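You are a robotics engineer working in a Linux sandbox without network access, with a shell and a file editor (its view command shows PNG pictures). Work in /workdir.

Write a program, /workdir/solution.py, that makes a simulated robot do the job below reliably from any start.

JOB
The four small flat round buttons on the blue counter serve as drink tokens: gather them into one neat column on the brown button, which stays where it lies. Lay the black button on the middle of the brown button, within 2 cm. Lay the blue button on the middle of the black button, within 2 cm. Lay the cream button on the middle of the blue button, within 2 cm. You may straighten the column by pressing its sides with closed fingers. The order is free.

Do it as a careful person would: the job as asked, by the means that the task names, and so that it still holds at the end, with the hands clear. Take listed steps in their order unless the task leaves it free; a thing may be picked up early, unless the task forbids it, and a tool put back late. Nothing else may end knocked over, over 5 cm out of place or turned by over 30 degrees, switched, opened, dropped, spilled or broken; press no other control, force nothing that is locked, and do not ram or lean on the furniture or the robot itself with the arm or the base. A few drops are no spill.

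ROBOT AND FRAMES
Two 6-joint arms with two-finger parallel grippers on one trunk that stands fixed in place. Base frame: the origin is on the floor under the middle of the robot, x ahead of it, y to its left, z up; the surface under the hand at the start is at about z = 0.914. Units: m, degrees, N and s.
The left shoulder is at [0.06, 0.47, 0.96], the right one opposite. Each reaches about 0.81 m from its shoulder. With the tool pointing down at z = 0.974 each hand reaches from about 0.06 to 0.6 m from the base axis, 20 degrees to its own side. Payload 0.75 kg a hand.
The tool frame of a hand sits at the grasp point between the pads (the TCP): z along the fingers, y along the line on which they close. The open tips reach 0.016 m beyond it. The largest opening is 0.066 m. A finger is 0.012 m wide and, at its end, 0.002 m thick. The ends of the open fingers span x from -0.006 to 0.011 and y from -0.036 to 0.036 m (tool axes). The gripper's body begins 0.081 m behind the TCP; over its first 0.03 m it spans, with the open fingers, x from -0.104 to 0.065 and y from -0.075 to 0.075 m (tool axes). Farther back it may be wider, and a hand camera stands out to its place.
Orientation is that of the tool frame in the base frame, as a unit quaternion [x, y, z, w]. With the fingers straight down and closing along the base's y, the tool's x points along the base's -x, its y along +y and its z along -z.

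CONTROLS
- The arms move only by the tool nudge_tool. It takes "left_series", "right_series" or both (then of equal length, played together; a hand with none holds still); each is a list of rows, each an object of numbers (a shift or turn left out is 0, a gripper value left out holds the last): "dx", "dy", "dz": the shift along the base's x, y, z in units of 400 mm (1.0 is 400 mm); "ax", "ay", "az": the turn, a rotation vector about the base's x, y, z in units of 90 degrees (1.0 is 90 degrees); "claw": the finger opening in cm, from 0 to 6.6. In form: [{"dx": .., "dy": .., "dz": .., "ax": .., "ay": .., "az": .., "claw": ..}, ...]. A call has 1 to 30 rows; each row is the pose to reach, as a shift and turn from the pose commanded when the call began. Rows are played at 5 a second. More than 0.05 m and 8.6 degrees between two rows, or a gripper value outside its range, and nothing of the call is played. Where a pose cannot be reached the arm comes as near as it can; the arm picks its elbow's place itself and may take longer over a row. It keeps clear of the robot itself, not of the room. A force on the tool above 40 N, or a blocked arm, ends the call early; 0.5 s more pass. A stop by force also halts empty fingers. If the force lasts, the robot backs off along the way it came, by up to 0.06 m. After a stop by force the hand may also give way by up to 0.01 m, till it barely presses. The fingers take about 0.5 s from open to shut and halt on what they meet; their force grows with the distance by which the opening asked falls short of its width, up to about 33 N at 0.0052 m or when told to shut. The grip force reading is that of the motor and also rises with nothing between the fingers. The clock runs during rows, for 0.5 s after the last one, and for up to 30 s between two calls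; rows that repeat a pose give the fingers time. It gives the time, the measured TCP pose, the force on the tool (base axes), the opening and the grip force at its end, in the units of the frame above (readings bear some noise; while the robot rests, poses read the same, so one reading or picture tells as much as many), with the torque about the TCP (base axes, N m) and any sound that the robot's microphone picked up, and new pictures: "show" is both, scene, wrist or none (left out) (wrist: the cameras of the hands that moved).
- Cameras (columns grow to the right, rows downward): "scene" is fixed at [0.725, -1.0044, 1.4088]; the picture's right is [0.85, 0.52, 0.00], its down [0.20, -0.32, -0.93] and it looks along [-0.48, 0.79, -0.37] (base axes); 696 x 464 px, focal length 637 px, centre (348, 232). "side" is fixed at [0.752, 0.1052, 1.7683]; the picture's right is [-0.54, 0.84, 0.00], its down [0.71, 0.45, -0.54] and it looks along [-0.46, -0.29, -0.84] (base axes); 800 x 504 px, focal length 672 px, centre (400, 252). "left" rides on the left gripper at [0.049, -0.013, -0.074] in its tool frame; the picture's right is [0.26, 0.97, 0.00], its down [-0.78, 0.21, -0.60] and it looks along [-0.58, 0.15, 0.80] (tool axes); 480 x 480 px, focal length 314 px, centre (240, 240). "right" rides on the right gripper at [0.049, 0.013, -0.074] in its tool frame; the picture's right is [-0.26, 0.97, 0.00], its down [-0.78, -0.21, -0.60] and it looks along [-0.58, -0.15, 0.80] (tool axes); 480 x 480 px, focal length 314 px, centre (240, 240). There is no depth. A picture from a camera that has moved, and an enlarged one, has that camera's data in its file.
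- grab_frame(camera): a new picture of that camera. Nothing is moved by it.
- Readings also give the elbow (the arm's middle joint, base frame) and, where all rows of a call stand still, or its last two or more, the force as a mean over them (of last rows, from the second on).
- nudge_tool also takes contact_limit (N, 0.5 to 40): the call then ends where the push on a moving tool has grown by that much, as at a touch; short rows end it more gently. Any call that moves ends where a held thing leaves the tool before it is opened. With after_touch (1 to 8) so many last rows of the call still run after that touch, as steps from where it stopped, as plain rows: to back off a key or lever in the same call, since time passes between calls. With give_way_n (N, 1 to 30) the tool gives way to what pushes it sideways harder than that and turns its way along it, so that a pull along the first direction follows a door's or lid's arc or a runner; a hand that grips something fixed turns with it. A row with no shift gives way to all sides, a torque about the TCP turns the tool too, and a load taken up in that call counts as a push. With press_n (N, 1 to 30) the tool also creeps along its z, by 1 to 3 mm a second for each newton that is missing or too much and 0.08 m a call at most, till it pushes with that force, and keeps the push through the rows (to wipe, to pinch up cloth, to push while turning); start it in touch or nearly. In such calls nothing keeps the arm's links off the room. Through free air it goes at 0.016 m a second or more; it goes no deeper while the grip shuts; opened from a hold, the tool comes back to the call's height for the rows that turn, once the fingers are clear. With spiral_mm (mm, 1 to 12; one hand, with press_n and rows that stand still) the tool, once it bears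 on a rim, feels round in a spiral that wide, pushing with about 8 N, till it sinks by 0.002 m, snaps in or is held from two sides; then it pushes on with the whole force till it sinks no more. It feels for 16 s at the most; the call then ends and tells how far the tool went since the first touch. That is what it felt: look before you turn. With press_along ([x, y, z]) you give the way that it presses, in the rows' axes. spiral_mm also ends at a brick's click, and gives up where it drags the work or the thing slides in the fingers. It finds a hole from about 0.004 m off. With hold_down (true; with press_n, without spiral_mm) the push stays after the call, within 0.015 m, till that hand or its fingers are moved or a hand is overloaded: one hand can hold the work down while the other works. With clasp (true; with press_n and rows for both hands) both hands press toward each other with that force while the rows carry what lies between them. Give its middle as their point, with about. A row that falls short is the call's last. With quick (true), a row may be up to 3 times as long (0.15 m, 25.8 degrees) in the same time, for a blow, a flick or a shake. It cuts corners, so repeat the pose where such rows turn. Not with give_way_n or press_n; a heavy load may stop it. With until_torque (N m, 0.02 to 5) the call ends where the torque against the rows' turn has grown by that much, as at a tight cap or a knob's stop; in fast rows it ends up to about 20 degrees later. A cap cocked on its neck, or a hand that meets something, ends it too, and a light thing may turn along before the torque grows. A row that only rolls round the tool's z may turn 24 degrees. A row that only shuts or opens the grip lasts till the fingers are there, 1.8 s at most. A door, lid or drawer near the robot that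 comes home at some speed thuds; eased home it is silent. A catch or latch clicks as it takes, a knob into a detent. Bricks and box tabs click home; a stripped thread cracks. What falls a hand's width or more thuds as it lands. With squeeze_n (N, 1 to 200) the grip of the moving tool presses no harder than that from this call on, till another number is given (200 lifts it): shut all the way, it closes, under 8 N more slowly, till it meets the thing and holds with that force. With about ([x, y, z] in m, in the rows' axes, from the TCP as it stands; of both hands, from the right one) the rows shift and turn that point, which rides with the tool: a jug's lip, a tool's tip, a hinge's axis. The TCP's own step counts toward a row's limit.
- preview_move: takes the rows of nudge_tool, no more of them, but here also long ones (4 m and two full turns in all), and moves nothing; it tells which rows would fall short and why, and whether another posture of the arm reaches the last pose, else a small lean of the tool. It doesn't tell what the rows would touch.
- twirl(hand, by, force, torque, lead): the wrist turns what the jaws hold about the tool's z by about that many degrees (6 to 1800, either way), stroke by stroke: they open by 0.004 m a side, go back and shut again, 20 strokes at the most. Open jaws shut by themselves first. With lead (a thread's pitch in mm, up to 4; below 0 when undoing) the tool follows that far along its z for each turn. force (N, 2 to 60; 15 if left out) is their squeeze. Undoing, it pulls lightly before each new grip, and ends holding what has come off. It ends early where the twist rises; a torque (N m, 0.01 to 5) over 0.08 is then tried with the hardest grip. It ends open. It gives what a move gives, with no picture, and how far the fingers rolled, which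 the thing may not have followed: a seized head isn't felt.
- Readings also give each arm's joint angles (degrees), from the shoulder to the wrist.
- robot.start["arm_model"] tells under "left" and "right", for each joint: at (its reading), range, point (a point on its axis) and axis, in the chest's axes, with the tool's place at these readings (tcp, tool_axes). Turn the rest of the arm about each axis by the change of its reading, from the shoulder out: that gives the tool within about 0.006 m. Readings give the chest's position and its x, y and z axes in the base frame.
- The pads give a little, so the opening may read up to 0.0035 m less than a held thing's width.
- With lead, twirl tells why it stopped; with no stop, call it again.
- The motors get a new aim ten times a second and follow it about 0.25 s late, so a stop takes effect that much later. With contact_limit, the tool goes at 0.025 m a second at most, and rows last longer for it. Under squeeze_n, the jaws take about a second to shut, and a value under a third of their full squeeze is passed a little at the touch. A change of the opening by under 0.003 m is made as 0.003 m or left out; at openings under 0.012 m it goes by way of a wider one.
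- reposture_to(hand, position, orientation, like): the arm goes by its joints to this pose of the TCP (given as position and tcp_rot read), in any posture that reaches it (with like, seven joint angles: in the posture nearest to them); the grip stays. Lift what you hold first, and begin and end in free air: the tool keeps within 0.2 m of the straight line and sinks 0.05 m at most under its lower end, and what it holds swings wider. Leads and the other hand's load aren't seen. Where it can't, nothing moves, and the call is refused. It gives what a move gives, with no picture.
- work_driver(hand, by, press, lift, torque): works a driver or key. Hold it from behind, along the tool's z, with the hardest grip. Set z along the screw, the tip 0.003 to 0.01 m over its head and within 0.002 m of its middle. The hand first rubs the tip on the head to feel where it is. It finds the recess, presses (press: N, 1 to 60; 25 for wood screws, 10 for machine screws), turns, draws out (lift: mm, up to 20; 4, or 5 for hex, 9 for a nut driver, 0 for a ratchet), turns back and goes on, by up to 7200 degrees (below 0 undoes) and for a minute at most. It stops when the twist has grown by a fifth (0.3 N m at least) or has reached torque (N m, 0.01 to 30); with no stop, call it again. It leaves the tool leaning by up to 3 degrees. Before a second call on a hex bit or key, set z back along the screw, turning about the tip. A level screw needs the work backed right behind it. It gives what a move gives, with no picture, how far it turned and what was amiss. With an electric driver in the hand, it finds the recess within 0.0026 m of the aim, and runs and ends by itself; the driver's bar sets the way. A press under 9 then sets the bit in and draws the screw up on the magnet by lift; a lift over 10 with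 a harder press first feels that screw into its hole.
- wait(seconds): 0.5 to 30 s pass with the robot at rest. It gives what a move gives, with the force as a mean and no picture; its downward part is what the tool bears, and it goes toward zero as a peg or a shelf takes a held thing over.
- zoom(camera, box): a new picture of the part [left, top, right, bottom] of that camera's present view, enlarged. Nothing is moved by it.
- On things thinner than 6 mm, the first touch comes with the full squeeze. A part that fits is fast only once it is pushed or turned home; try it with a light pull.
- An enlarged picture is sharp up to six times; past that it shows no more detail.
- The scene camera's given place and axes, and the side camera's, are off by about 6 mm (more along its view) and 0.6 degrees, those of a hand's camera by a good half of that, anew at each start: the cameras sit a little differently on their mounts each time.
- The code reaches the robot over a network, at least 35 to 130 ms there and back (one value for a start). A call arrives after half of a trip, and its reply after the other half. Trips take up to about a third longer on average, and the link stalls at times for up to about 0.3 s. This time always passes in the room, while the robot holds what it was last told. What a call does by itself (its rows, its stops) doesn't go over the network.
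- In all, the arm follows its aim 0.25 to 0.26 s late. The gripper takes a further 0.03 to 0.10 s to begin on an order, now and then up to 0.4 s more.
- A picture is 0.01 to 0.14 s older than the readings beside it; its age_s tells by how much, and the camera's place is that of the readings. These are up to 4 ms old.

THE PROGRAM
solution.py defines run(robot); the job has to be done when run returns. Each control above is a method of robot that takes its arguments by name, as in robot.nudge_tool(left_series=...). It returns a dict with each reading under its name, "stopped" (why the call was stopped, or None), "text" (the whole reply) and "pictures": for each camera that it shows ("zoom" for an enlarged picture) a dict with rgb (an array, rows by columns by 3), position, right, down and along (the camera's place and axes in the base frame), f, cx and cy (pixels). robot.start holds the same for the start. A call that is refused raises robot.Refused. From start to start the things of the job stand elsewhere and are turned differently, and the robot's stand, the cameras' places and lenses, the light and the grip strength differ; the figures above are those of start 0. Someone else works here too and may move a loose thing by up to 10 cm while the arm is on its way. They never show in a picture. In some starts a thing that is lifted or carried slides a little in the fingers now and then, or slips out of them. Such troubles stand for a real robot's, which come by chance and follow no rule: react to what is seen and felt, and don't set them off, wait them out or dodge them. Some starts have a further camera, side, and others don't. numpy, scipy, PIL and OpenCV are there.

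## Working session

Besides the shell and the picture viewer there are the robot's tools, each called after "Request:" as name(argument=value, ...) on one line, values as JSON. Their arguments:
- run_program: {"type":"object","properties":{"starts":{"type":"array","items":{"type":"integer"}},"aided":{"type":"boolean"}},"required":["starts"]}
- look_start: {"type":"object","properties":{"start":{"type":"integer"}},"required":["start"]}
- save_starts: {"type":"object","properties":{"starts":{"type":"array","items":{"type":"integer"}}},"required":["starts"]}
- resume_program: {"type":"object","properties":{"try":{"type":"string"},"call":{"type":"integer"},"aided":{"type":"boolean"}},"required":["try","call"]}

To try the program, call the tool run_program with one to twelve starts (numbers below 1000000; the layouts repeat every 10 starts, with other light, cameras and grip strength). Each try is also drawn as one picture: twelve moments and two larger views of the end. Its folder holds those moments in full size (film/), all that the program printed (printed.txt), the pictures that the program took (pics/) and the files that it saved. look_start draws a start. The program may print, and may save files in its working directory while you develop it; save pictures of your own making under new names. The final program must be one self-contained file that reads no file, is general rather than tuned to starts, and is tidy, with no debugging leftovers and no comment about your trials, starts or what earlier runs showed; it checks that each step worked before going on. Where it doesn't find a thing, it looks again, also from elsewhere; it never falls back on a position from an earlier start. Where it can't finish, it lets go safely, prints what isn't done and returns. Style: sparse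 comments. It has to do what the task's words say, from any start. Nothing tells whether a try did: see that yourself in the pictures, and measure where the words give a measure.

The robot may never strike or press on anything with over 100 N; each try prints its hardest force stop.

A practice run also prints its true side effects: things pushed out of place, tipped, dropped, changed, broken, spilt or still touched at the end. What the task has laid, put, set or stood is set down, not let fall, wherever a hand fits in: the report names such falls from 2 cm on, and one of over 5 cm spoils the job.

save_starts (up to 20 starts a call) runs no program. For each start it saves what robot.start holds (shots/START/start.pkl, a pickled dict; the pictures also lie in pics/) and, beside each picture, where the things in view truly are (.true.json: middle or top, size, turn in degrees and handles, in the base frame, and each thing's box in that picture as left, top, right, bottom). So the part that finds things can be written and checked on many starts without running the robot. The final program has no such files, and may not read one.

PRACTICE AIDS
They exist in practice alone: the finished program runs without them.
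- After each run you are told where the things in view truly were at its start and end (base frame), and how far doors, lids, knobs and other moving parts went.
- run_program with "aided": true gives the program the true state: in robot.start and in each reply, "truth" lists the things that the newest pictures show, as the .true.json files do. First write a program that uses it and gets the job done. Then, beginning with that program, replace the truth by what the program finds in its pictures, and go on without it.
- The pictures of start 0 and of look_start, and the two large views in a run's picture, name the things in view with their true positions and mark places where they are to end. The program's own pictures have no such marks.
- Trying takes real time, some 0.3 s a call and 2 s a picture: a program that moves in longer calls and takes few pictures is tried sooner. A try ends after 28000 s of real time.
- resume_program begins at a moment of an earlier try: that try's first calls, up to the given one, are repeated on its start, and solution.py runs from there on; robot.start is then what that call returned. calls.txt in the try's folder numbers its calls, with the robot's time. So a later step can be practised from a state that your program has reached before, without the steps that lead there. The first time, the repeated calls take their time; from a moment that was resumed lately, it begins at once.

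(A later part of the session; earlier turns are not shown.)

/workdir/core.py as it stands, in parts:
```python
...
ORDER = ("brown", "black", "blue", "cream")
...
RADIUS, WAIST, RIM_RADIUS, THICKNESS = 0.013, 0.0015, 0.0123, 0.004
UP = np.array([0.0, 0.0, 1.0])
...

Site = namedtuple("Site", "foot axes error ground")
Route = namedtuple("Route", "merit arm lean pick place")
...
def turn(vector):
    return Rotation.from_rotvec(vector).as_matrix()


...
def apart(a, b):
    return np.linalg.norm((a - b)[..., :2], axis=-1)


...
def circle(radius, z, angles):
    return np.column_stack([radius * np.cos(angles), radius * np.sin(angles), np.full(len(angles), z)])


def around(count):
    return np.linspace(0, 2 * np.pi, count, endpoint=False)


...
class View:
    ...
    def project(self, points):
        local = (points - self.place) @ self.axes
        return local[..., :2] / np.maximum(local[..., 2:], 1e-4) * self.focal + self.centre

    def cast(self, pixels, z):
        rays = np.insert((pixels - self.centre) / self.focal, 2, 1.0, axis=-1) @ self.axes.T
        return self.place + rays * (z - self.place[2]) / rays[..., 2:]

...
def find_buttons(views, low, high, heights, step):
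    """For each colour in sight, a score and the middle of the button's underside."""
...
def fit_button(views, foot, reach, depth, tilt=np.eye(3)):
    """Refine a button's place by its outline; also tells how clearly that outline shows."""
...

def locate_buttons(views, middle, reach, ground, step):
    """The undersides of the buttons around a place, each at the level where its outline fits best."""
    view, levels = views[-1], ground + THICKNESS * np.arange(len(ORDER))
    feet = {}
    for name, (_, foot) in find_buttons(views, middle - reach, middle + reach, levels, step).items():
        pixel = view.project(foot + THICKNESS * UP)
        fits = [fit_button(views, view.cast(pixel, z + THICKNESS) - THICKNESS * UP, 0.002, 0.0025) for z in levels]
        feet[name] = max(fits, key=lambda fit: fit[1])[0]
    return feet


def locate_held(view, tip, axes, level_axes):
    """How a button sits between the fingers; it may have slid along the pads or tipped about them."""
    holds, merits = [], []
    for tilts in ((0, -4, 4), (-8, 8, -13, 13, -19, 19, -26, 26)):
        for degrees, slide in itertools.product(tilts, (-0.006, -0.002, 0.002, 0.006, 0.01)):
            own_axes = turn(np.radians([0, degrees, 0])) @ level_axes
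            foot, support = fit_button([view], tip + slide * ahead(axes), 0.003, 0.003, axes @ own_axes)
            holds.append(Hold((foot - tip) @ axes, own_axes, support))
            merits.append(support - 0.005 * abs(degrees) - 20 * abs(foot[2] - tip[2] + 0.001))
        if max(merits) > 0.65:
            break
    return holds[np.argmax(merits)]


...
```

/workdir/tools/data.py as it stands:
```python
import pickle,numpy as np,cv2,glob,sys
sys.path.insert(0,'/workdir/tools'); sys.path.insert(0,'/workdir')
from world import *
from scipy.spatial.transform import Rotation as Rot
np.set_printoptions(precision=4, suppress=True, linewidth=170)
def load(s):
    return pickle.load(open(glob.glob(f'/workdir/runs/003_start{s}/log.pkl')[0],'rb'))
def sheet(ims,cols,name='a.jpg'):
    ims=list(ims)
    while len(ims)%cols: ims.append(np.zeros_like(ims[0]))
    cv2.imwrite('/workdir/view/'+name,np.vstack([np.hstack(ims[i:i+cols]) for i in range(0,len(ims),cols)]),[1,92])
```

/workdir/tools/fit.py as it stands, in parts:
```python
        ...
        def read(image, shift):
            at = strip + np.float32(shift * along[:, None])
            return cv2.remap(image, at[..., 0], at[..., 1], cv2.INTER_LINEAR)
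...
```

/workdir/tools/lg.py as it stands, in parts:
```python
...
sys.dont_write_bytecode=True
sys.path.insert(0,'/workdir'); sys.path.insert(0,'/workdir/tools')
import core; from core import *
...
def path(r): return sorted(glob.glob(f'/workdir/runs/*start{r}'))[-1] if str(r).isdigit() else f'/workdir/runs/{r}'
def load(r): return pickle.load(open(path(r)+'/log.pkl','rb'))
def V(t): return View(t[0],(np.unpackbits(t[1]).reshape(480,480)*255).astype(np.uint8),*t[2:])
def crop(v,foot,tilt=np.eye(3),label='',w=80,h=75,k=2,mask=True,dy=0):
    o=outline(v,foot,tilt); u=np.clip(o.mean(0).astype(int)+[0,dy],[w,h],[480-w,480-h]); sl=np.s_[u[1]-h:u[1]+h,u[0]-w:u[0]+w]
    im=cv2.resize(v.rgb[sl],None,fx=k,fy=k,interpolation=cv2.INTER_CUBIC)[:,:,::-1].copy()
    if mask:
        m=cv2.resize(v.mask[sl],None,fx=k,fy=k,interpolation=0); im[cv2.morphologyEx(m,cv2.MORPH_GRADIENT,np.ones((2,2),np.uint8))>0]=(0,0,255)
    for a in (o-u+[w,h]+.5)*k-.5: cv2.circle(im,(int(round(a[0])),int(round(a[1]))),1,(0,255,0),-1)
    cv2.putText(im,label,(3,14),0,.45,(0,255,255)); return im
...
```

Request:
run_program(starts=[40,41,43,48])

```text
start 40: the program ran to its end; ended at 1188 s after 552 calls; force stops 0; side effects: none; picture: runs/010_start40/film.png
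truly, at the start (base frame, m): coat button middle [0.445, -0.058, 0.916], turned 11.0 degrees; coat button middle [0.339, -0.034, 0.916], turned -119.0 degrees; coat button middle [0.426, 0.152, 0.916], turned -105.0 degrees; coat button middle [0.476, 0.028, 0.916], turned -112.0 degrees; cup of popcorn kernels middle [0.4, -0.79, 0.949], turned 90.0 degrees; snack bowl middle [0.39, -0.6, 0.94], turned 90.0 degrees; big popcorn bowl middle [0.462, -0.98, 0.974], turned 90.0 degrees; slow cooker heat dial middle [0.503, 0.33, 0.966], turned to 210.0 degrees (shut 210.0, open 0.0); tea towel middle [0.391, 0.38, 0.917], its own corners [[0.485, 0.518, 0.915], [0.48, 0.519, 0.917], [0.48, 0.509, 0.918], [0.483, 0.508, 0.919]], 27% lying open; small measuring beaker middle [0.4, -0.38, 0.952], turned 90.0 degrees; egg middle [0.67, -0.651, 0.948], turned -161.0 degrees; egg middle [0.703, -0.657, 0.981], turned -42.0 degrees; egg middle [0.702, -0.68, 0.949], turned 89.0 degrees; cereal bowl middle [0.7, -0.65, 0.948], turned 90.0 degrees; egg middle [0.701, -0.618, 0.954], turned -33.0 degrees; egg cooker start button middle [0.533, -0.388, 0.936], slid to -0.0 (shut 0.0, open 0.002)
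truly, at the end (base frame, m): coat button middle [0.338, -0.034, 0.92], turned -7.0 degrees; coat button middle [0.339, -0.034, 0.916], turned -119.0 degrees; coat button middle [0.35, -0.052, 0.92], turned -139.0 degrees; coat button middle [0.476, 0.028, 0.916], turned -112.0 degrees; small measuring beaker middle [0.4, -0.38, 0.952], turned 90.0 degrees; tea towel middle [0.391, 0.38, 0.917], its own corners [[0.485, 0.518, 0.915], [0.48, 0.519, 0.917], [0.48, 0.509, 0.918], [0.483, 0.508, 0.919]], 27% lying open; snack bowl middle [0.39, -0.6, 0.94], turned 90.0 degrees; egg middle [0.4, -0.24, 0.939], turned 90.0 degrees; slow cooker heat dial middle [0.503, 0.33, 0.966], turned to 210.0 degrees (shut 210.0, open 0.0); egg dish middle [0.4, -0.24, 0.925], turned 90.0 degrees; egg cooker start button middle [0.533, -0.388, 0.936], slid to -0.0 (shut 0.0, open 0.002); egg cooker lid middle [0.618, -0.4, 1.045], turned to -0.0 degrees (shut 0.0, open 100.0); slow cooker lid middle [0.633, 0.33, 1.119], turned -90.0 degrees; egg cooker middle [0.626, -0.4, 0.956], turned -90.0 degrees; slow cooker middle [0.633, 0.33, 1.004], turned -90.0 degrees; cup of popcorn kernels middle [0.4, -0.79, 0.949], turned 90.0 degrees
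truly, parts that move: slow cooker heat dial turns from 210 (shut) to 0 (open) degrees: 210 at the start, 210 to 210 on the way, 210 at the end; egg cooker start button slides from 0 (shut) to 2 (open) mm: -0 at the start, -0 to -0 on the way, -0 at the end; egg cooker lid turns from 0 (shut) to 100 (open) degrees: -0 at the start, -0 to -0 on the way, -0 at the end; soda maker sealing collar slides from 0 (shut) to 8 (open) mm: 0 at the start, 0 to 0 on the way, 0 at the end; soda maker gas button slides from 0 (shut) to 11 (open) mm: -0 at the start, -0 to -0 on the way, -0 at the end; canning drawer slides from 0 (shut) to 400 (open) mm: 0 at the start, 0 to 0 on the way, 0 at the end
Looking again: stopped in row 5 (right hand): the held thing left the tool; the commanded pose is now the measured one.
Looking again: the black button is in the way.
Looking again: the black button went out of sight.
Looking again: the black button is in the way.
Looking again: the blue button does not lie on the middle of the black one.
Looking again: the blue button is in the way.
Looking again: the fingers missed the blue button.
Looking again: the blue button is in the way.
Looking again: the fingers missed the blue button.
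Looking again: the blue button is in the way.
Looking again: the blue button went out of sight.
Looking again: the blue button is in the way.
Looking again: the blue button went out of sight.
Looking again: the blue button is in the way.
Looking again: the blue button went out of sight.
Looking again: the blue button is in the way.
Looking again: the fingers missed the blue button.
Looking again: the blue button is in the way.
Looking again: the fingers missed the blue button.
Looking again: the blue button is in the way.
Looking again: the blue button went out of sight.
Looking again: the blue button is in the way.
Looking again: the blue button went out of sight.
Looking again: the blue button is in the way.
Looking again: the blue button went out of sight.
Looking again: the blue button is in the way.
Looking again: the blue button went out of sight.
Not done: these buttons are not on the column: blue, cream
calls 553 cpu 255

start 41: the program ran to its end; ended at 853 s after 478 calls; force stops 0; side effects: none; picture: runs/010_start41/film.png
truly, at the start (base frame, m): coat button middle [0.422, -0.067, 0.916], turned 115.0 degrees; coat button middle [0.328, 0.046, 0.916], turned -85.0 degrees; coat button middle [0.406, 0.182, 0.916], turned 112.0 degrees; coat button middle [0.482, 0.074, 0.916], turned -122.0 degrees; egg middle [0.4, -0.24, 0.939], turned 90.0 degrees; egg dish middle [0.4, -0.24, 0.925], turned 90.0 degrees; slow cooker heat dial middle [0.503, 0.33, 0.966], turned to 210.0 degrees (shut 210.0, open 0.0); tea towel middle [0.391, 0.38, 0.917], its own corners [[0.486, 0.518, 0.915], [0.48, 0.519, 0.917], [0.48, 0.509, 0.918], [0.483, 0.507, 0.919]], 27% lying open; small measuring beaker middle [0.4, -0.38, 0.952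], turned 90.0 degrees; soda flask middle [0.625, -0.1, 1.063], turned 90.0 degrees; soda maker sealing collar middle [0.613, -0.1, 1.208], slid to 0.0 (shut 0.0, open 0.008); slow cooker lid middle [0.633, 0.33, 1.119], turned -90.0 degrees; slow cooker middle [0.633, 0.33, 1.004], turned -90.0 degrees; canning drawer middle [0.513, -0.172, 0.76], slid to 0.0 (shut 0.0, open 0.4); linen top drawer middle [0.513, 0.311, 0.76], slid to -0.0 (shut 0.0, open 0.4); egg cooker start button middle [0.533, -0.388, 0.936], slid to -0.0 (shut 0.0, open 0.002)
truly, at the end (base frame, m): coat button middle [0.327, 0.046, 0.92], turned 131.0 degrees; coat button middle [0.328, 0.046, 0.916], turned -85.0 degrees; coat button middle [0.311, 0.037, 0.921], turned 100.0 degrees; coat button middle [0.482, 0.074, 0.916], turned -122.0 degrees; small measuring beaker middle [0.4, -0.38, 0.952], turned 90.0 degrees; tea towel middle [0.391, 0.38, 0.917], its own corners [[0.486, 0.518, 0.915], [0.48, 0.519, 0.917], [0.48, 0.509, 0.918], [0.483, 0.507, 0.919]], 27% lying open; egg middle [0.4, -0.24, 0.939], turned 90.0 degrees; snack bowl middle [0.39, -0.6, 0.94], turned 90.0 degrees; slow cooker heat dial middle [0.503, 0.33, 0.966], turned to 210.0 degrees (shut 210.0, open 0.0); egg dish middle [0.4, -0.24, 0.925], turned 90.0 degrees; egg cooker start button middle [0.533, -0.388, 0.936], slid to -0.0 (shut 0.0, open 0.002); egg cooker lid middle [0.618, -0.4, 1.045], turned to -0.0 degrees (shut 0.0, open 100.0); slow cooker lid middle [0.633, 0.33, 1.119], turned -90.0 degrees; egg cooker middle [0.626, -0.4, 0.956], turned -90.0 degrees; slow cooker middle [0.633, 0.33, 1.004], turned -90.0 degrees
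truly, parts that move: slow cooker heat dial turns from 210 (shut) to 0 (open) degrees: 210 at the start, 210 to 210 on the way, 210 at the end; soda maker sealing collar slides from 0 (shut) to 8 (open) mm: 0 at the start, 0 to 0 on the way, 0 at the end; canning drawer slides from 0 (shut) to 400 (open) mm: 0 at the start, 0 to 0 on the way, 0 at the end; linen top drawer slides from 0 (shut) to 400 (open) mm: -0 at the start, -0 to -0 on the way, -0 at the end; egg cooker start button slides from 0 (shut) to 2 (open) mm: -0 at the start, -0 to -0 on the way, -0 at the end; egg cooker lid turns from 0 (shut) to 100 (open) degrees: -0 at the start, -0 to -0 on the way, -0 at the end
Looking again: the brown button has moved.
Looking again: fake slip.
Looking again: the right arm refused a move: row 1 steps farther than a row can; nothing moved.
Looking again: the right arm refused a move: row 1 steps farther than a row can; nothing moved.
Looking again: the right arm refused a move: row 1 steps farther than a row can; nothing moved.
Looking again: the blue button does not lie on the middle of the black one.
Looking again: the blue button went out of sight.
Looking again: the blue button went out of sight.
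Looking again: the blue button is in the way.
Looking again: the blue button went out of sight.
Looking again: the blue button went out of sight.
Looking again: the blue button is in the way.
Looking again: the blue button went out of sight.
Looking again: the blue button is in the way.
Looking again: the blue button went out of sight.
Looking again: the blue button is in the way.
Looking again: the blue button went out of sight.
Looking again: the blue button is in the way.
Looking again: the blue button went out of sight.
Looking again: the blue button is in the way.
Looking again: the blue button went out of sight.
Looking again: the blue button is in the way.
Looking again: the blue button went out of sight.
Looking again: the blue button is in the way.
Looking again: the blue button is not where it was.
Looking again: the blue button is in the way.
Looking again: the blue button went out of sight.
Looking again: the blue button is in the way.
Looking again: the blue button went out of sight.
Not done: these buttons are not on the column: blue, cream
calls 476 cpu 260

start 43: the program ran to its end; ended at 600 s after 327 calls; force stops 0; side effects: none; picture: runs/010_start43/film.png
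truly, at the start (base frame, m): coat button middle [0.45, -0.135, 0.916], turned -105.0 degrees; coat button middle [0.312, 0.023, 0.916], turned -74.0 degrees; coat button middle [0.438, 0.106, 0.916], turned 167.0 degrees; coat button middle [0.468, 0.004, 0.916], turned -111.0 degrees; cup of popcorn kernels middle [0.4, -0.79, 0.949], turned 90.0 degrees; snack bowl middle [0.39, -0.6, 0.94], turned 90.0 degrees; big popcorn bowl middle [0.462, -0.98, 0.974], turned 90.0 degrees; tub drawer middle [0.513, -0.655, 0.76], slid to 0.0 (shut 0.0, open 0.4); tea towel middle [0.391, 0.38, 0.917], its own corners [[0.486, 0.518, 0.915], [0.48, 0.519, 0.917], [0.48, 0.509, 0.918], [0.483, 0.507, 0.919]], 27% lying open; small measuring beaker middle [0.4, -0.38, 0.952], turned 90.0 degrees; egg middle [0.669, -0.651, 0.948], turned -161.0 degrees; egg middle [0.4, -0.24, 0.939], turned 90.0 degrees; egg dish middle [0.4, -0.24, 0.925], turned 90.0 degrees; popcorn popper switch middle [0.594, -0.972, 0.944], slid to 0.0 (shut 0.0, open 0.016); egg middle [0.703, -0.657, 0.981], turned -42.0 degrees; egg middle [0.702, -0.68, 0.949], turned 89.0 degrees
truly, at the end (base frame, m): coat button middle [0.312, 0.023, 0.92], turned -106.0 degrees; coat button middle [0.312, 0.023, 0.916], turned -74.0 degrees; coat button middle [0.311, 0.025, 0.924], turned 144.0 degrees; coat button middle [0.31, 0.022, 0.928], turned -94.0 degrees; small measuring beaker middle [0.4, -0.38, 0.952], turned 90.0 degrees; tea towel middle [0.391, 0.38, 0.917], its own corners [[0.486, 0.518, 0.915], [0.48, 0.519, 0.917], [0.48, 0.509, 0.918], [0.483, 0.507, 0.919]], 27% lying open; snack bowl middle [0.39, -0.6, 0.94], turned 90.0 degrees; egg middle [0.4, -0.24, 0.939], turned 90.0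 degrees; egg dish middle [0.4, -0.24, 0.925], turned 90.0 degrees; egg cooker start button middle [0.533, -0.388, 0.936], slid to -0.0 (shut 0.0, open 0.002); egg cooker lid middle [0.618, -0.4, 1.045], turned to -0.0 degrees (shut 0.0, open 100.0); egg cooker middle [0.626, -0.4, 0.956], turned -90.0 degrees; cup of popcorn kernels middle [0.4, -0.79, 0.949], turned 90.0 degrees
truly, parts that move: tub drawer slides from 0 (shut) to 400 (open) mm: 0 at the start, 0 to 0 on the way, 0 at the end; popcorn popper switch slides from 0 (shut) to 16 (open) mm: 0 at the start, 0 to 0 on the way, 0 at the end; egg cooker start button slides from 0 (shut) to 2 (open) mm: -0 at the start, -0 to -0 on the way, -0 at the end; egg cooker lid turns from 0 (shut) to 100 (open) degrees: -0 at the start, -0 to -0 on the way, -0 at the end; slow cooker heat dial turns from 210 (shut) to 0 (open) degrees: 210 at the start, 210 to 210 on the way, 210 at the end; soda maker sealing collar slides from 0 (shut) to 8 (open) mm: 0 at the start, 0 to 0 on the way, 0 at the end; canning drawer slides from 0 (shut) to 400 (open) mm: 0 at the start, 0 to 0 on the way, 0 at the end; linen top drawer slides from 0 (shut) to 400 (open) mm: -0 at the start, -0 to -0 on the way, -0 at the end
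Looking again: the black button does not lie on the middle of the brown one.
Looking again: the black button is in the way.
Looking again: the black button is not where it was.
Looking again: the cream button does not lie on the middle of the blue one.
Looking again: the cream button is in the way.
Done: the black, blue and cream buttons stand on the brown one.
calls 328 cpu 129

start 48: the program ran to its end; ended at 826 s after 470 calls; force stops 0; side effects: none; picture: runs/010_start48/film.png
truly, at the start (base frame, m): coat button middle [0.427, 0.002, 0.916], turned 14.0 degrees; coat button middle [0.38, 0.178, 0.916], turned 52.0 degrees; coat button middle [0.479, 0.197, 0.916], turned 118.0 degrees; coat button middle [0.516, 0.103, 0.916], turned 36.0 degrees; cup of popcorn kernels middle [0.4, -0.69, 0.949], turned 90.0 degrees; snack bowl middle [0.39, -0.5, 0.94], turned 90.0 degrees; big popcorn bowl middle [0.462, -0.88, 0.974], turned 90.0 degrees; slow cooker heat dial middle [0.503, 0.43, 0.966], turned to 210.0 degrees (shut 210.0, open 0.0); tea towel middle [0.391, 0.48, 0.917], its own corners [[0.486, 0.618, 0.915], [0.48, 0.619, 0.917], [0.48, 0.609, 0.918], [0.483, 0.607, 0.919]], 27% lying open; egg middle [0.669, -0.551, 0.948], turned -161.0 degrees; popcorn popper switch middle [0.594, -0.872, 0.944], slid to 0.0 (shut 0.0, open 0.016); tub drawer middle [0.513, -0.555, 0.76], slid to 0.0 (shut 0.0, open 0.4); egg middle [0.703, -0.557, 0.981], turned -42.0 degrees; egg middle [0.702, -0.58, 0.949], turned 89.0 degrees; cereal bowl middle [0.7, -0.55, 0.948], turned 90.0 degrees; slow cooker lid middle [0.633, 0.43, 1.119], turned -90.0 degrees
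truly, at the end (base frame, m): coat button middle [0.38, 0.178, 0.92], turned 27.0 degrees; coat button middle [0.38, 0.178, 0.916], turned 52.0 degrees; coat button middle [0.379, 0.177, 0.924], turned 152.0 degrees; coat button middle [0.399, 0.162, 0.92], turned 7.0 degrees; snack bowl middle [0.39, -0.5, 0.94], turned 90.0 degrees; tea towel middle [0.391, 0.48, 0.917], its own corners [[0.486, 0.618, 0.915], [0.48, 0.619, 0.917], [0.48, 0.609, 0.918], [0.483, 0.607, 0.919]], 27% lying open; small measuring beaker middle [0.4, -0.28, 0.952], turned 90.0 degrees; slow cooker heat dial middle [0.503, 0.43, 0.966], turned to 210.0 degrees (shut 210.0, open 0.0); cup of popcorn kernels middle [0.4, -0.69, 0.949], turned 90.0 degrees; egg cooker start button middle [0.533, -0.288, 0.936], slid to -0.0 (shut 0.0, open 0.002); slow cooker lid middle [0.633, 0.43, 1.119], turned -90.0 degrees; egg middle [0.4, -0.14, 0.939], turned 90.0 degrees; egg cooker lid middle [0.618, -0.3, 1.045], turned to -0.0 degrees (shut 0.0, open 100.0); egg dish middle [0.4, -0.14, 0.925], turned 90.0 degrees; slow cooker middle [0.633, 0.43, 1.004], turned -90.0 degrees; egg cooker middle [0.626, -0.3, 0.956], turned -90.0 degrees
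truly, parts that move: slow cooker heat dial turns from 210 (shut) to 0 (open) degrees: 210 at the start, 210 to 210 on the way, 210 at the end; popcorn popper switch slides from 0 (shut) to 16 (open) mm: 0 at the start, 0 to 0 on the way, 0 at the end; tub drawer slides from 0 (shut) to 400 (open) mm: 0 at the start, 0 to 0 on the way, 0 at the end; popcorn popper hood turns from 0 (shut) to 100 (open) degrees: -0 at the start, -0 to -0 on the way, -0 at the end; egg cooker start button slides from 0 (shut) to 2 (open) mm: -0 at the start, -0 to -0 on the way, -0 at the end; egg cooker lid turns from 0 (shut) to 100 (open) degrees: -0 at the start, -0 to -0 on the way, -0 at the end; soda maker sealing collar slides from 0 (shut) to 8 (open) mm: 0 at the start, 0 to 0 on the way, 0 at the end; soda maker gas button slides from 0 (shut) to 11 (open) mm: -0 at the start, -0 to -0 on the way, -0 at the end
Looking again: the black button has moved.
Looking again: fake slip.
Looking again: fake stop.
Looking again: the cream button does not lie on the middle of the blue one.
Looking again: the cream button is in the way.
Looking again: the cream button went out of sight.
Looking again: the cream button is in the way.
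Looking again: the cream button went out of sight.
Looking again: the cream button went out of sight.
Looking again: the cream button is in the way.
Looking again: the cream button went out of sight.
Looking again: the cream button is in the way.
Looking again: the cream button went out of sight.
Looking again: the cream button is in the way.
Looking again: the cream button went out of sight.
Looking again: the cream button is in the way.
Looking again: the cream button went out of sight.
Looking again: the cream button is in the way.
Looking again: the cream button went out of sight.
Looking again: the cream button is in the way.
Looking again: the cream button went out of sight.
Looking again: the cream button is in the way.
Looking again: the cream button went out of sight.
Looking again: the cream button is in the way.
Looking again: the cream button went out of sight.
Looking again: the cream button is in the way.
Looking again: the cream button went out of sight.
Looking again: the cream button is in the way.
Not done: these buttons are not on the column: cream
calls 471 cpu 256
```

```bash
cd /workdir; grep -B7 -A8 -m1 'refused' runs/010_start41/trace.txt | cut -c1-150; for s in 40 41 48; do echo == $s; grep -A22 -m1 'transfer the .* does not lie' runs/010_start$s/trace.txt | grep -E 'seen|^[0-9]+ grip|!|TRANS' | cut -c1-140; done; grep -n -m3 'does not lie' runs/010_start4[018]/trace.txt | cut -c1-60
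```

```text
63 t124 r to [480.3,71.7,28.0] err [-15.9,-45.1,-6.7] [0.6,-0.2,-4.6] F [-9.1,-12.4,-1.1] w 0.0237
64 grip 3.2 0.0317 [463.5,27.1,20.6] F [-7.3,-8.6,0.6]
65 grip 0 0.0 [463.1,27.5,20.5] F [-6.2,-6.2,0.0]
TRANSFER black to brown [331.1,39.6]
66 t132 r to [463.1,27.5,80.2] err [-18.3,-42.2,-17.8] [-0.5,0.6,-4.0] F [1.7,2.9,-0.1] w 0.0
67 t134 r to [444.8,-14.6,88.2] err [-18.6,-42.5,-29.8] [-1.8,1.5,-4.1] F [0.0,1.8,-7.8] w 0.0
68 t136 r to [426.2,-57.1,96.2] err [-18.0,-41.8,-22.1] [-1.2,0.8,-4.2] F [6.6,7.7,-1.1] w 0.0
  ! move the right arm refused a move: row 1 steps farther than a row can; nothing moved
  ! inspect the right arm refused a move: row 1 steps farther than a row can; nothing moved
TRANSFER black to brown [331.1,39.6]
  ! move the right arm refused a move: row 1 steps farther than a row can; nothing moved
  ! inspect the right arm refused a move: row 1 steps farther than a row can; nothing moved
TRANSFER black to brown [331.1,39.6]
  ! move the right arm refused a move: row 1 steps farther than a row can; nothing moved
  ! inspect the right arm refused a move: row 1 steps farther than a row can; nothing moved
TRANSFER black to brown [331.1,39.6]
== 40
== 41
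== 48
```

```bash
cd /workdir && python3 - <<'E'
import sys; sys.path.insert(0,'tools')
from lg import *
L,F=load('010_start41'); print(L[63][2]['text'][:500]); print([k for k in L[63][2] if 'left' not in k and 'right' not in k])
E
for s in 40 41 48; do echo == $s; grep -A60 "FAULT ('off',\(16\|0,-15\|15\)" runs/010_start$s/trace.txt | grep -E 'seen|^[0-9]+ grip|!|TRANS' | cut -c1-120 | head -12; done
```

```text
t: 124.5
left_position: [0.2731, 0.4224, 1.1294]
left_tcp_rot: [0.017, 0.996, 0.0, 0.091]
left_force: [-0.1, -0.2, -0.9]
left_moment: [0.02, -0.01, -0.02]
left_width: 0.066
left_grasp_force: 0.1
left_joint angles: [14.9, -31.5, 0.0, 106.2, -2.6, 95.2, 12.4]
left_elbow: [-0.043, 0.4969, 1.247]
right_position: [0.4654, 0.0281, 0.9529]
right_tcp_rot: [-0.458, 0.873, 0.1, 0.138]
right_force: [-9.1, -12.4, -1.1]
right_moment: [0.3, -0.34, -0.09]
right_width: 0.0237
right_grasp_force: 3.9
right_joint 
['stopped', 'text', 't', 'chest position', 'chest axes', 'pictures']
== 40
217 grip 4.2 0.0414 [347.7,-44.7,11.2] F [-2.2,4.8,-2.0]
  seen {'black': [339.6,-31.2,3.9],'blue': [351.5,-48.1,1.6]}
  seen {'black': [339.9,-31.4,3.9],'blue': [352.2,-48.2,1.5]}
TRANSFER blue to black [339.6,-31.2]
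  seen {'black': [340.0,-31.8,3.8],'blue': [351.9,-49.2,1.2]}
  ! inspect the blue button is in the way
TRANSFER blue to None [405.0,-5.9]
235 grip 6.6 0.0655 [270.8,418.9,204.4] F [-0.1,2.0,-4.7]
237 grip 4.2 0.0437 [394.1,-20.5,89.8] F [-1.1,-0.8,-1.3]
  seen {'cream': [478.7,18.5,1.0]}
  seen {'black': [341.4,-39.1,7.4],'blue': [353.3,-58.3,11.8]}
  seen {'blue': [353.5,-58.1,10.2],'black': [341.0,-38.3,4.8]}
== 41
159 grip 4.2 0.0416 [315.5,43.6,11.0] F [2.4,-4.6,1.3]
  seen {'blue': [315.0,38.5,1.0],'black': [330.4,48.8,3.5]}
  seen {'blue': [313.6,40.6,7.7],'black': [330.2,49.0,3.8]}
TRANSFER blue to black [330.4,48.8]
170 grip 6.6 0.0656 [269.7,418.3,201.5] F [0.9,-1.1,1.0]
172 grip 4.2 0.043 [313.8,40.2,90.8] F [0.6,3.2,1.7]
  seen {'black': [328.5,37.2,4.8]}
  seen {'blue': [311.3,27.4,9.9],'black': [329.4,37.2,4.8]}
  seen {'blue': [309.2,27.2,13.4],'black': [328.7,37.1,4.8]}
  seen {'blue': [310.4,26.9,10.1],'black': [329.7,37.0,4.6]}
== 48
216 grip 4.2 0.0416 [389.7,172.8,15.2] F [-1.0,-0.2,-3.3]
  seen {'blue': [381.2,180.6,8.0],'cream': [397.6,166.3,5.0]}
  seen {'blue': [381.5,180.8,8.0],'cream': [390.7,172.0,13.2]}
TRANSFER cream to blue [381.2,180.6]
  seen {'blue': [381.2,181.3,7.3],'cream': [396.5,168.2,6.4]}
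  ! inspect the cream button is in the way
TRANSFER cream to None [398.1,87.5]
  seen {'cream': [405.4,166.3,-0.3]}
  seen {'blue': [381.5,182.2,9.1],'cream': [402.9,164.3,-2.4]}
  seen {'blue': [381.8,182.0,8.6],'cream': [401.8,164.3,-1.0]}
TRANSFER cream to blue [381.5,182.2]
```

```bash
cd /workdir && python3 - <<'E'
import sys; sys.path.insert(0,'tools')
from lg import *
L,F=load('010_start41'); print(L[63][2]['text'][-420:]); print(L[63][2]['stopped'])
ims=[]
for r,lo in (('010_start40',217),('010_start41',159),('010_start48',216)):
    L,F=load(r); n=0; last=None
    for k,i,v,a,o in F:
        if k=='fit' and i>lo and o[1]==0 and i!=last:
            last=i; n+=1
            if n in(1,2,3,4,5,6): ims.append(crop(V(v[-1]),o[0],label=f'{r[-2:]} {i}',w=100,h=100,k=1.5,mask=False))
sheet(ims,6)
E
```

```text
37
right_grasp_force: 3.9
right_joint angles: [49.4, 58.6, 0.0, 16.7, 4.8, 85.7, -5.6]
right_elbow: [0.2471, -0.2521, 1.0649]
right hand out of reach, approached as far as the arm can: row 8 (row 8: the arm is stretched; short by 0.011 m and 1.0 degrees)
right joints allow a turn about the tool's z of: [180.0, -170.0]
chest position: [0.0, -0.0001, 0.96]
chest axes: [[1.0, 0.0, 0.0], [0.0, 1.0, 0.0], [0.0, 0.0, 1.0]]
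None
```

View /workdir/view/a.jpg

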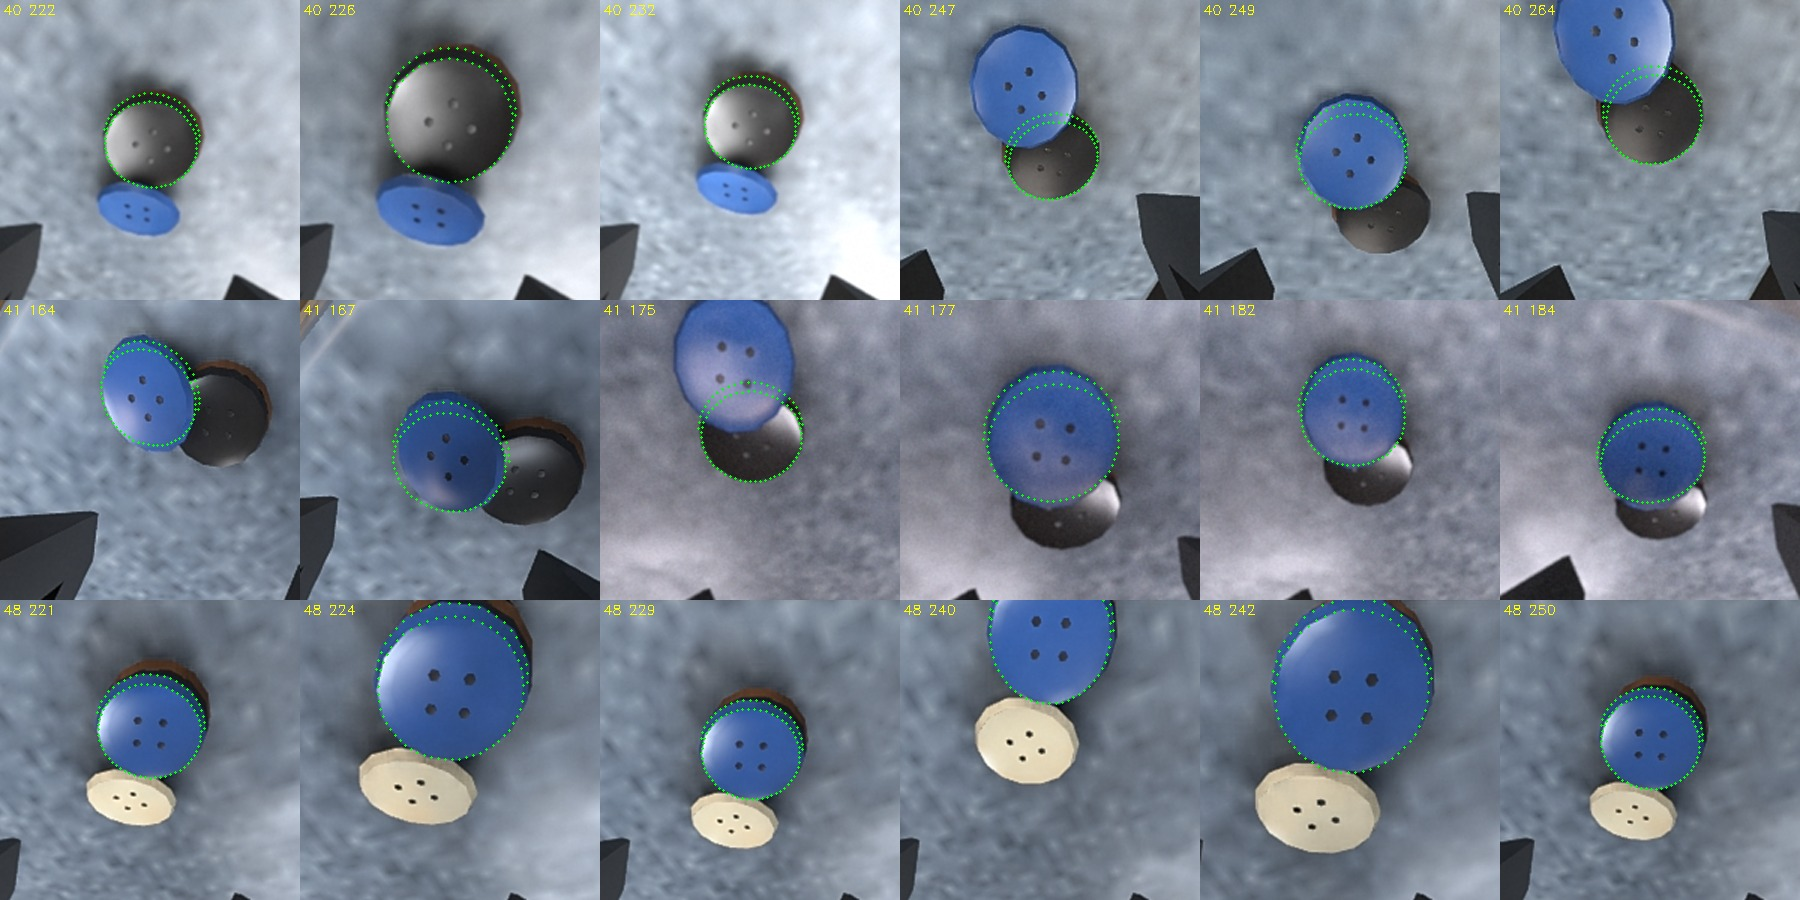

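```bash
cd /workdir && python3 - <<'E'
s=open('core.py').read()
a=s.index('def locate_buttons'); b=s.index('def locate_held')
s=s[:a]+'''def pose_button(views, top, ground):
    """The outline that fits best near a face: lying at some level or, failing that, leaning on a neighbour."""
    view, poses = views[-1], []

    def fit(height, reach, tilt):
        face = view.cast(view.project(top), ground + height + THICKNESS * tilt[2, 2])
        return fit_button(views, face - THICKNESS * tilt[:, 2], reach, 0.0025, tilt)

    for level in range(len(ORDER)):
        poses.append(Pose(*fit(THICKNESS * level, 0.002, np.eye(3)), False))
    if max(pose.support for pose in poses) < 0.6:
        for slant, axis in itertools.product(np.radians([11, 22, 33, 44]), circle(1, 0, around(12))):
            foot, support = fit(RADIUS * np.sin(slant), 0.005, turn(slant * axis))
            poses.append(Pose(foot, support - 0.1, True))
    return max(poses, key=lambda pose: pose.support)


def locate_buttons(views, middle, reach, ground, step):
    found = find_buttons(views, middle - reach, middle + reach, ground + THICKNESS * np.arange(len(ORDER)), step)
    return {name: pose_button(views, foot + THICKNESS * UP, ground) for name, (_, foot) in found.items()}


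'''+s[b:]
s=s.replace('''Site = namedtuple(''','''Pose = namedtuple("Pose", "foot support leaning")
Site = namedtuple(''')
open('core.py','w').write(s)
E
cat > tools/lean.py <<'E'
import sys,time; sys.path.insert(0,'/workdir/tools')
from lg import *
for r,lo,nm,top,tr in (('010_start40',217,'blue','black',(12,-18)),('010_start41',159,'blue','black',(-16,-9)),('010_start48',216,'cream','blue',(20,-15))):
    L,F=load(r); out=[]; t=time.time()
    for k,i,v,a,o in F:
        if k=='find' and i>lo and len(a[2])==4 and (top in o or nm in o) and len(out)<16:
            vs=[V(w) for w in v]; g=a[2][0]
            if nm not in o: out.append(f'{i}:-'); continue
            p=pose_button(vs,o[nm][1]+THICKNESS*UP,g); q=pose_button(vs,o[top][1]+THICKNESS*UP,g) if top in o else None
            e=(1000*(p.foot-q.foot)[:2]-tr).round().astype(int).tolist() if q else '?'
            out.append(f'{i}:h{o[nm][0]:.2f} {"L" if p.leaning else "f"}{p.support:.2f} z{1000*(p.foot[2]-g):.0f} e{e} '+(f'{"L" if q.leaning else "f"}{q.support:.2f}' if q else ''))
    print(r,'%.0fs'%(time.time()-t),' | '.join(out).replace(', ',','))
E
python3 tools/lean.py
```

```text
010_start40 77s 222:h0.41 L0.63 z4 e[0,0] f0.77 | 226:h0.40 L0.53 z5 e[-1,1] f0.80 | 232:h0.40 L0.59 z5 e[-1,1] f0.80 | 247:h0.57 f0.62 z12 e[0,-1] f0.58 | 249:h0.55 L0.85 z5 e[-1,2] f0.58 | 264:h0.57 L0.63 z8 e[0,-1] f0.55 | 275:h0.55 f0.62 z13 e?  | 277:h0.53 L0.93 z7 e[0,1] f0.57 | 296:h0.39 L0.58 z5 e[-1,1] f0.83 | 311:h0.51 L0.83 z7 e[-1,0] f0.59 | 313:h0.45 L0.87 z5 e[-1,0] f0.63 | 321:h0.63 f0.68 z5 e[-1,5] f0.43 | 333:h0.47 L0.86 z5 e[-2,0] f0.63 | 335:h0.39 L0.93 z5 e[-1,0] f0.65 | 347:h0.41 L0.59 z4 e[-1,0] f0.80 | 363:h0.47 L0.41 z6 e[-1,0] f0.61
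010_start41 55s 164:h0.47 L0.71 z9 e[-1,3] f0.52 | 167:h0.38 L0.51 z8 e[-1,2] f0.64 | 175:- | 177:h0.50 L0.45 z8 e[0,0] f0.62 | 182:h0.54 L0.63 z10 e[-1,0] f0.67 | 184:h0.48 L0.56 z8 e[0,0] f0.67 | 192:- | 194:- | 199:h0.54 L0.68 z10 e[-1,0] f0.67 | 201:h0.49 L0.68 z9 e[0,1] f0.66 | 211:h0.49 L0.44 z9 e[0,0] f0.65 | 215:h0.40 L0.36 z10 e[2,3] f0.29 | 222:h0.56 L0.62 z11 e[0,1] f0.63 | 224:h0.48 L0.61 z8 e[0,1] f0.66 | 232:- | 234:h0.54 L0.55 z8 e[0,1] f0.62
010_start48 81s 221:h0.46 L0.81 z4 e[-2,-1] f0.92 | 224:h0.40 L0.67 z2 e[0,-2] f0.88 | 229:h0.48 L0.85 z2 e[-1,-1] f0.92 | 233:h0.37 L0.37 z8 e?  | 240:h0.61 L0.89 z5 e[-2,-1] f0.57 | 242:h0.55 L0.72 z4 e[-2,-1] f0.58 | 250:h0.49 L0.85 z3 e[-1,-1] f0.88 | 261:h0.60 L0.97 z8 e[-2,0] f0.77 | 263:h0.55 L0.76 z5 e[-2,0] f0.69 | 271:h0.46 L0.82 z3 e[-1,-2] f0.93 | 273:h0.35 L0.70 z3 e[-1,-2] f0.95 | 278:h0.56 L0.78 z4 e[-1,-1] f0.42 | 280:h0.42 L0.59 z3 e[-1,-2] f0.58 | 286:h0.42 L0.78 z2 e[-1,-2] f0.96 | 297:h0.58 L0.86 z8 e[-3,0] f0.50 | 299:h0.51 L0.67 z3 e[-2,-1] f0.62
```

```bash
cd /workdir && cat > tools/lean2.py <<'E'
import sys,time; sys.path.insert(0,'/workdir/tools')
from lg import *
import core
rows=[]
for d in sys.argv[1:]:
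    L,F=load(d)
    for k,i,v,a,o in F:
        if k=='find' and len(a[2])==4:
            vs=[V(w) for w in v]; g=a[2][0]; mid=(a[0]+a[1])/2
            for n,(s,f) in o.items():
                top=f+THICKNESS*UP; view=vs[-1]
                def fit(h,reach,tilt):
                    face=view.cast(view.project(top),g+h+THICKNESS*tilt[2,2]); return fit_button(vs,face-THICKNESS*tilt[:,2],reach,.0025,tilt)[1]
                flat=max(fit(THICKNESS*l,.002,np.eye(3)) for l in range(4)); lean=0
                if flat<.75 and apart(f,mid)<.04: lean=max(fit(RADIUS*np.sin(sl),.005,turn(sl*ax)) for sl in np.radians([11,22,33,44]) for ax in circle(1,0,around(12)))
                rows.append((flat,lean,apart(f,mid)<.04))
r=np.array(rows); near=r[:,2]>0
print(len(r),'near',near.sum(),'near flat pct',np.percentile(r[near,0],[0,5,25,50]).round(2),'far',np.percentile(r[~near,0],[0,5,25,50]).round(2))
m=r[:,1]>0; print('lean-flat',np.sort(r[m,1]-r[m,0]).round(2)[-10:], m.sum())
E
(python3 tools/lean2.py 007_start32 007_start37 007_start39 008_start40 008_start41 008_start43 & python3 tools/lean2.py 008_start48 009_start44 009_start45 009_start46 008_start44 008_start46; wait)
```

```text
127 near 108 near flat pct [0.54 0.66 0.88 0.98] far [0.35 0.44 0.83 1.07]
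lean-flat [-0.1  -0.09 -0.08 -0.07 -0.06 -0.04 -0.02 -0.    0.02  0.09] 14
156 near 128 near flat pct [0.32 0.65 0.77 0.94] far [0.36 0.44 0.77 0.94]
lean-flat [-0.15 -0.15 -0.13 -0.1  -0.08 -0.07 -0.07 -0.04 -0.03 -0.02] 29
```

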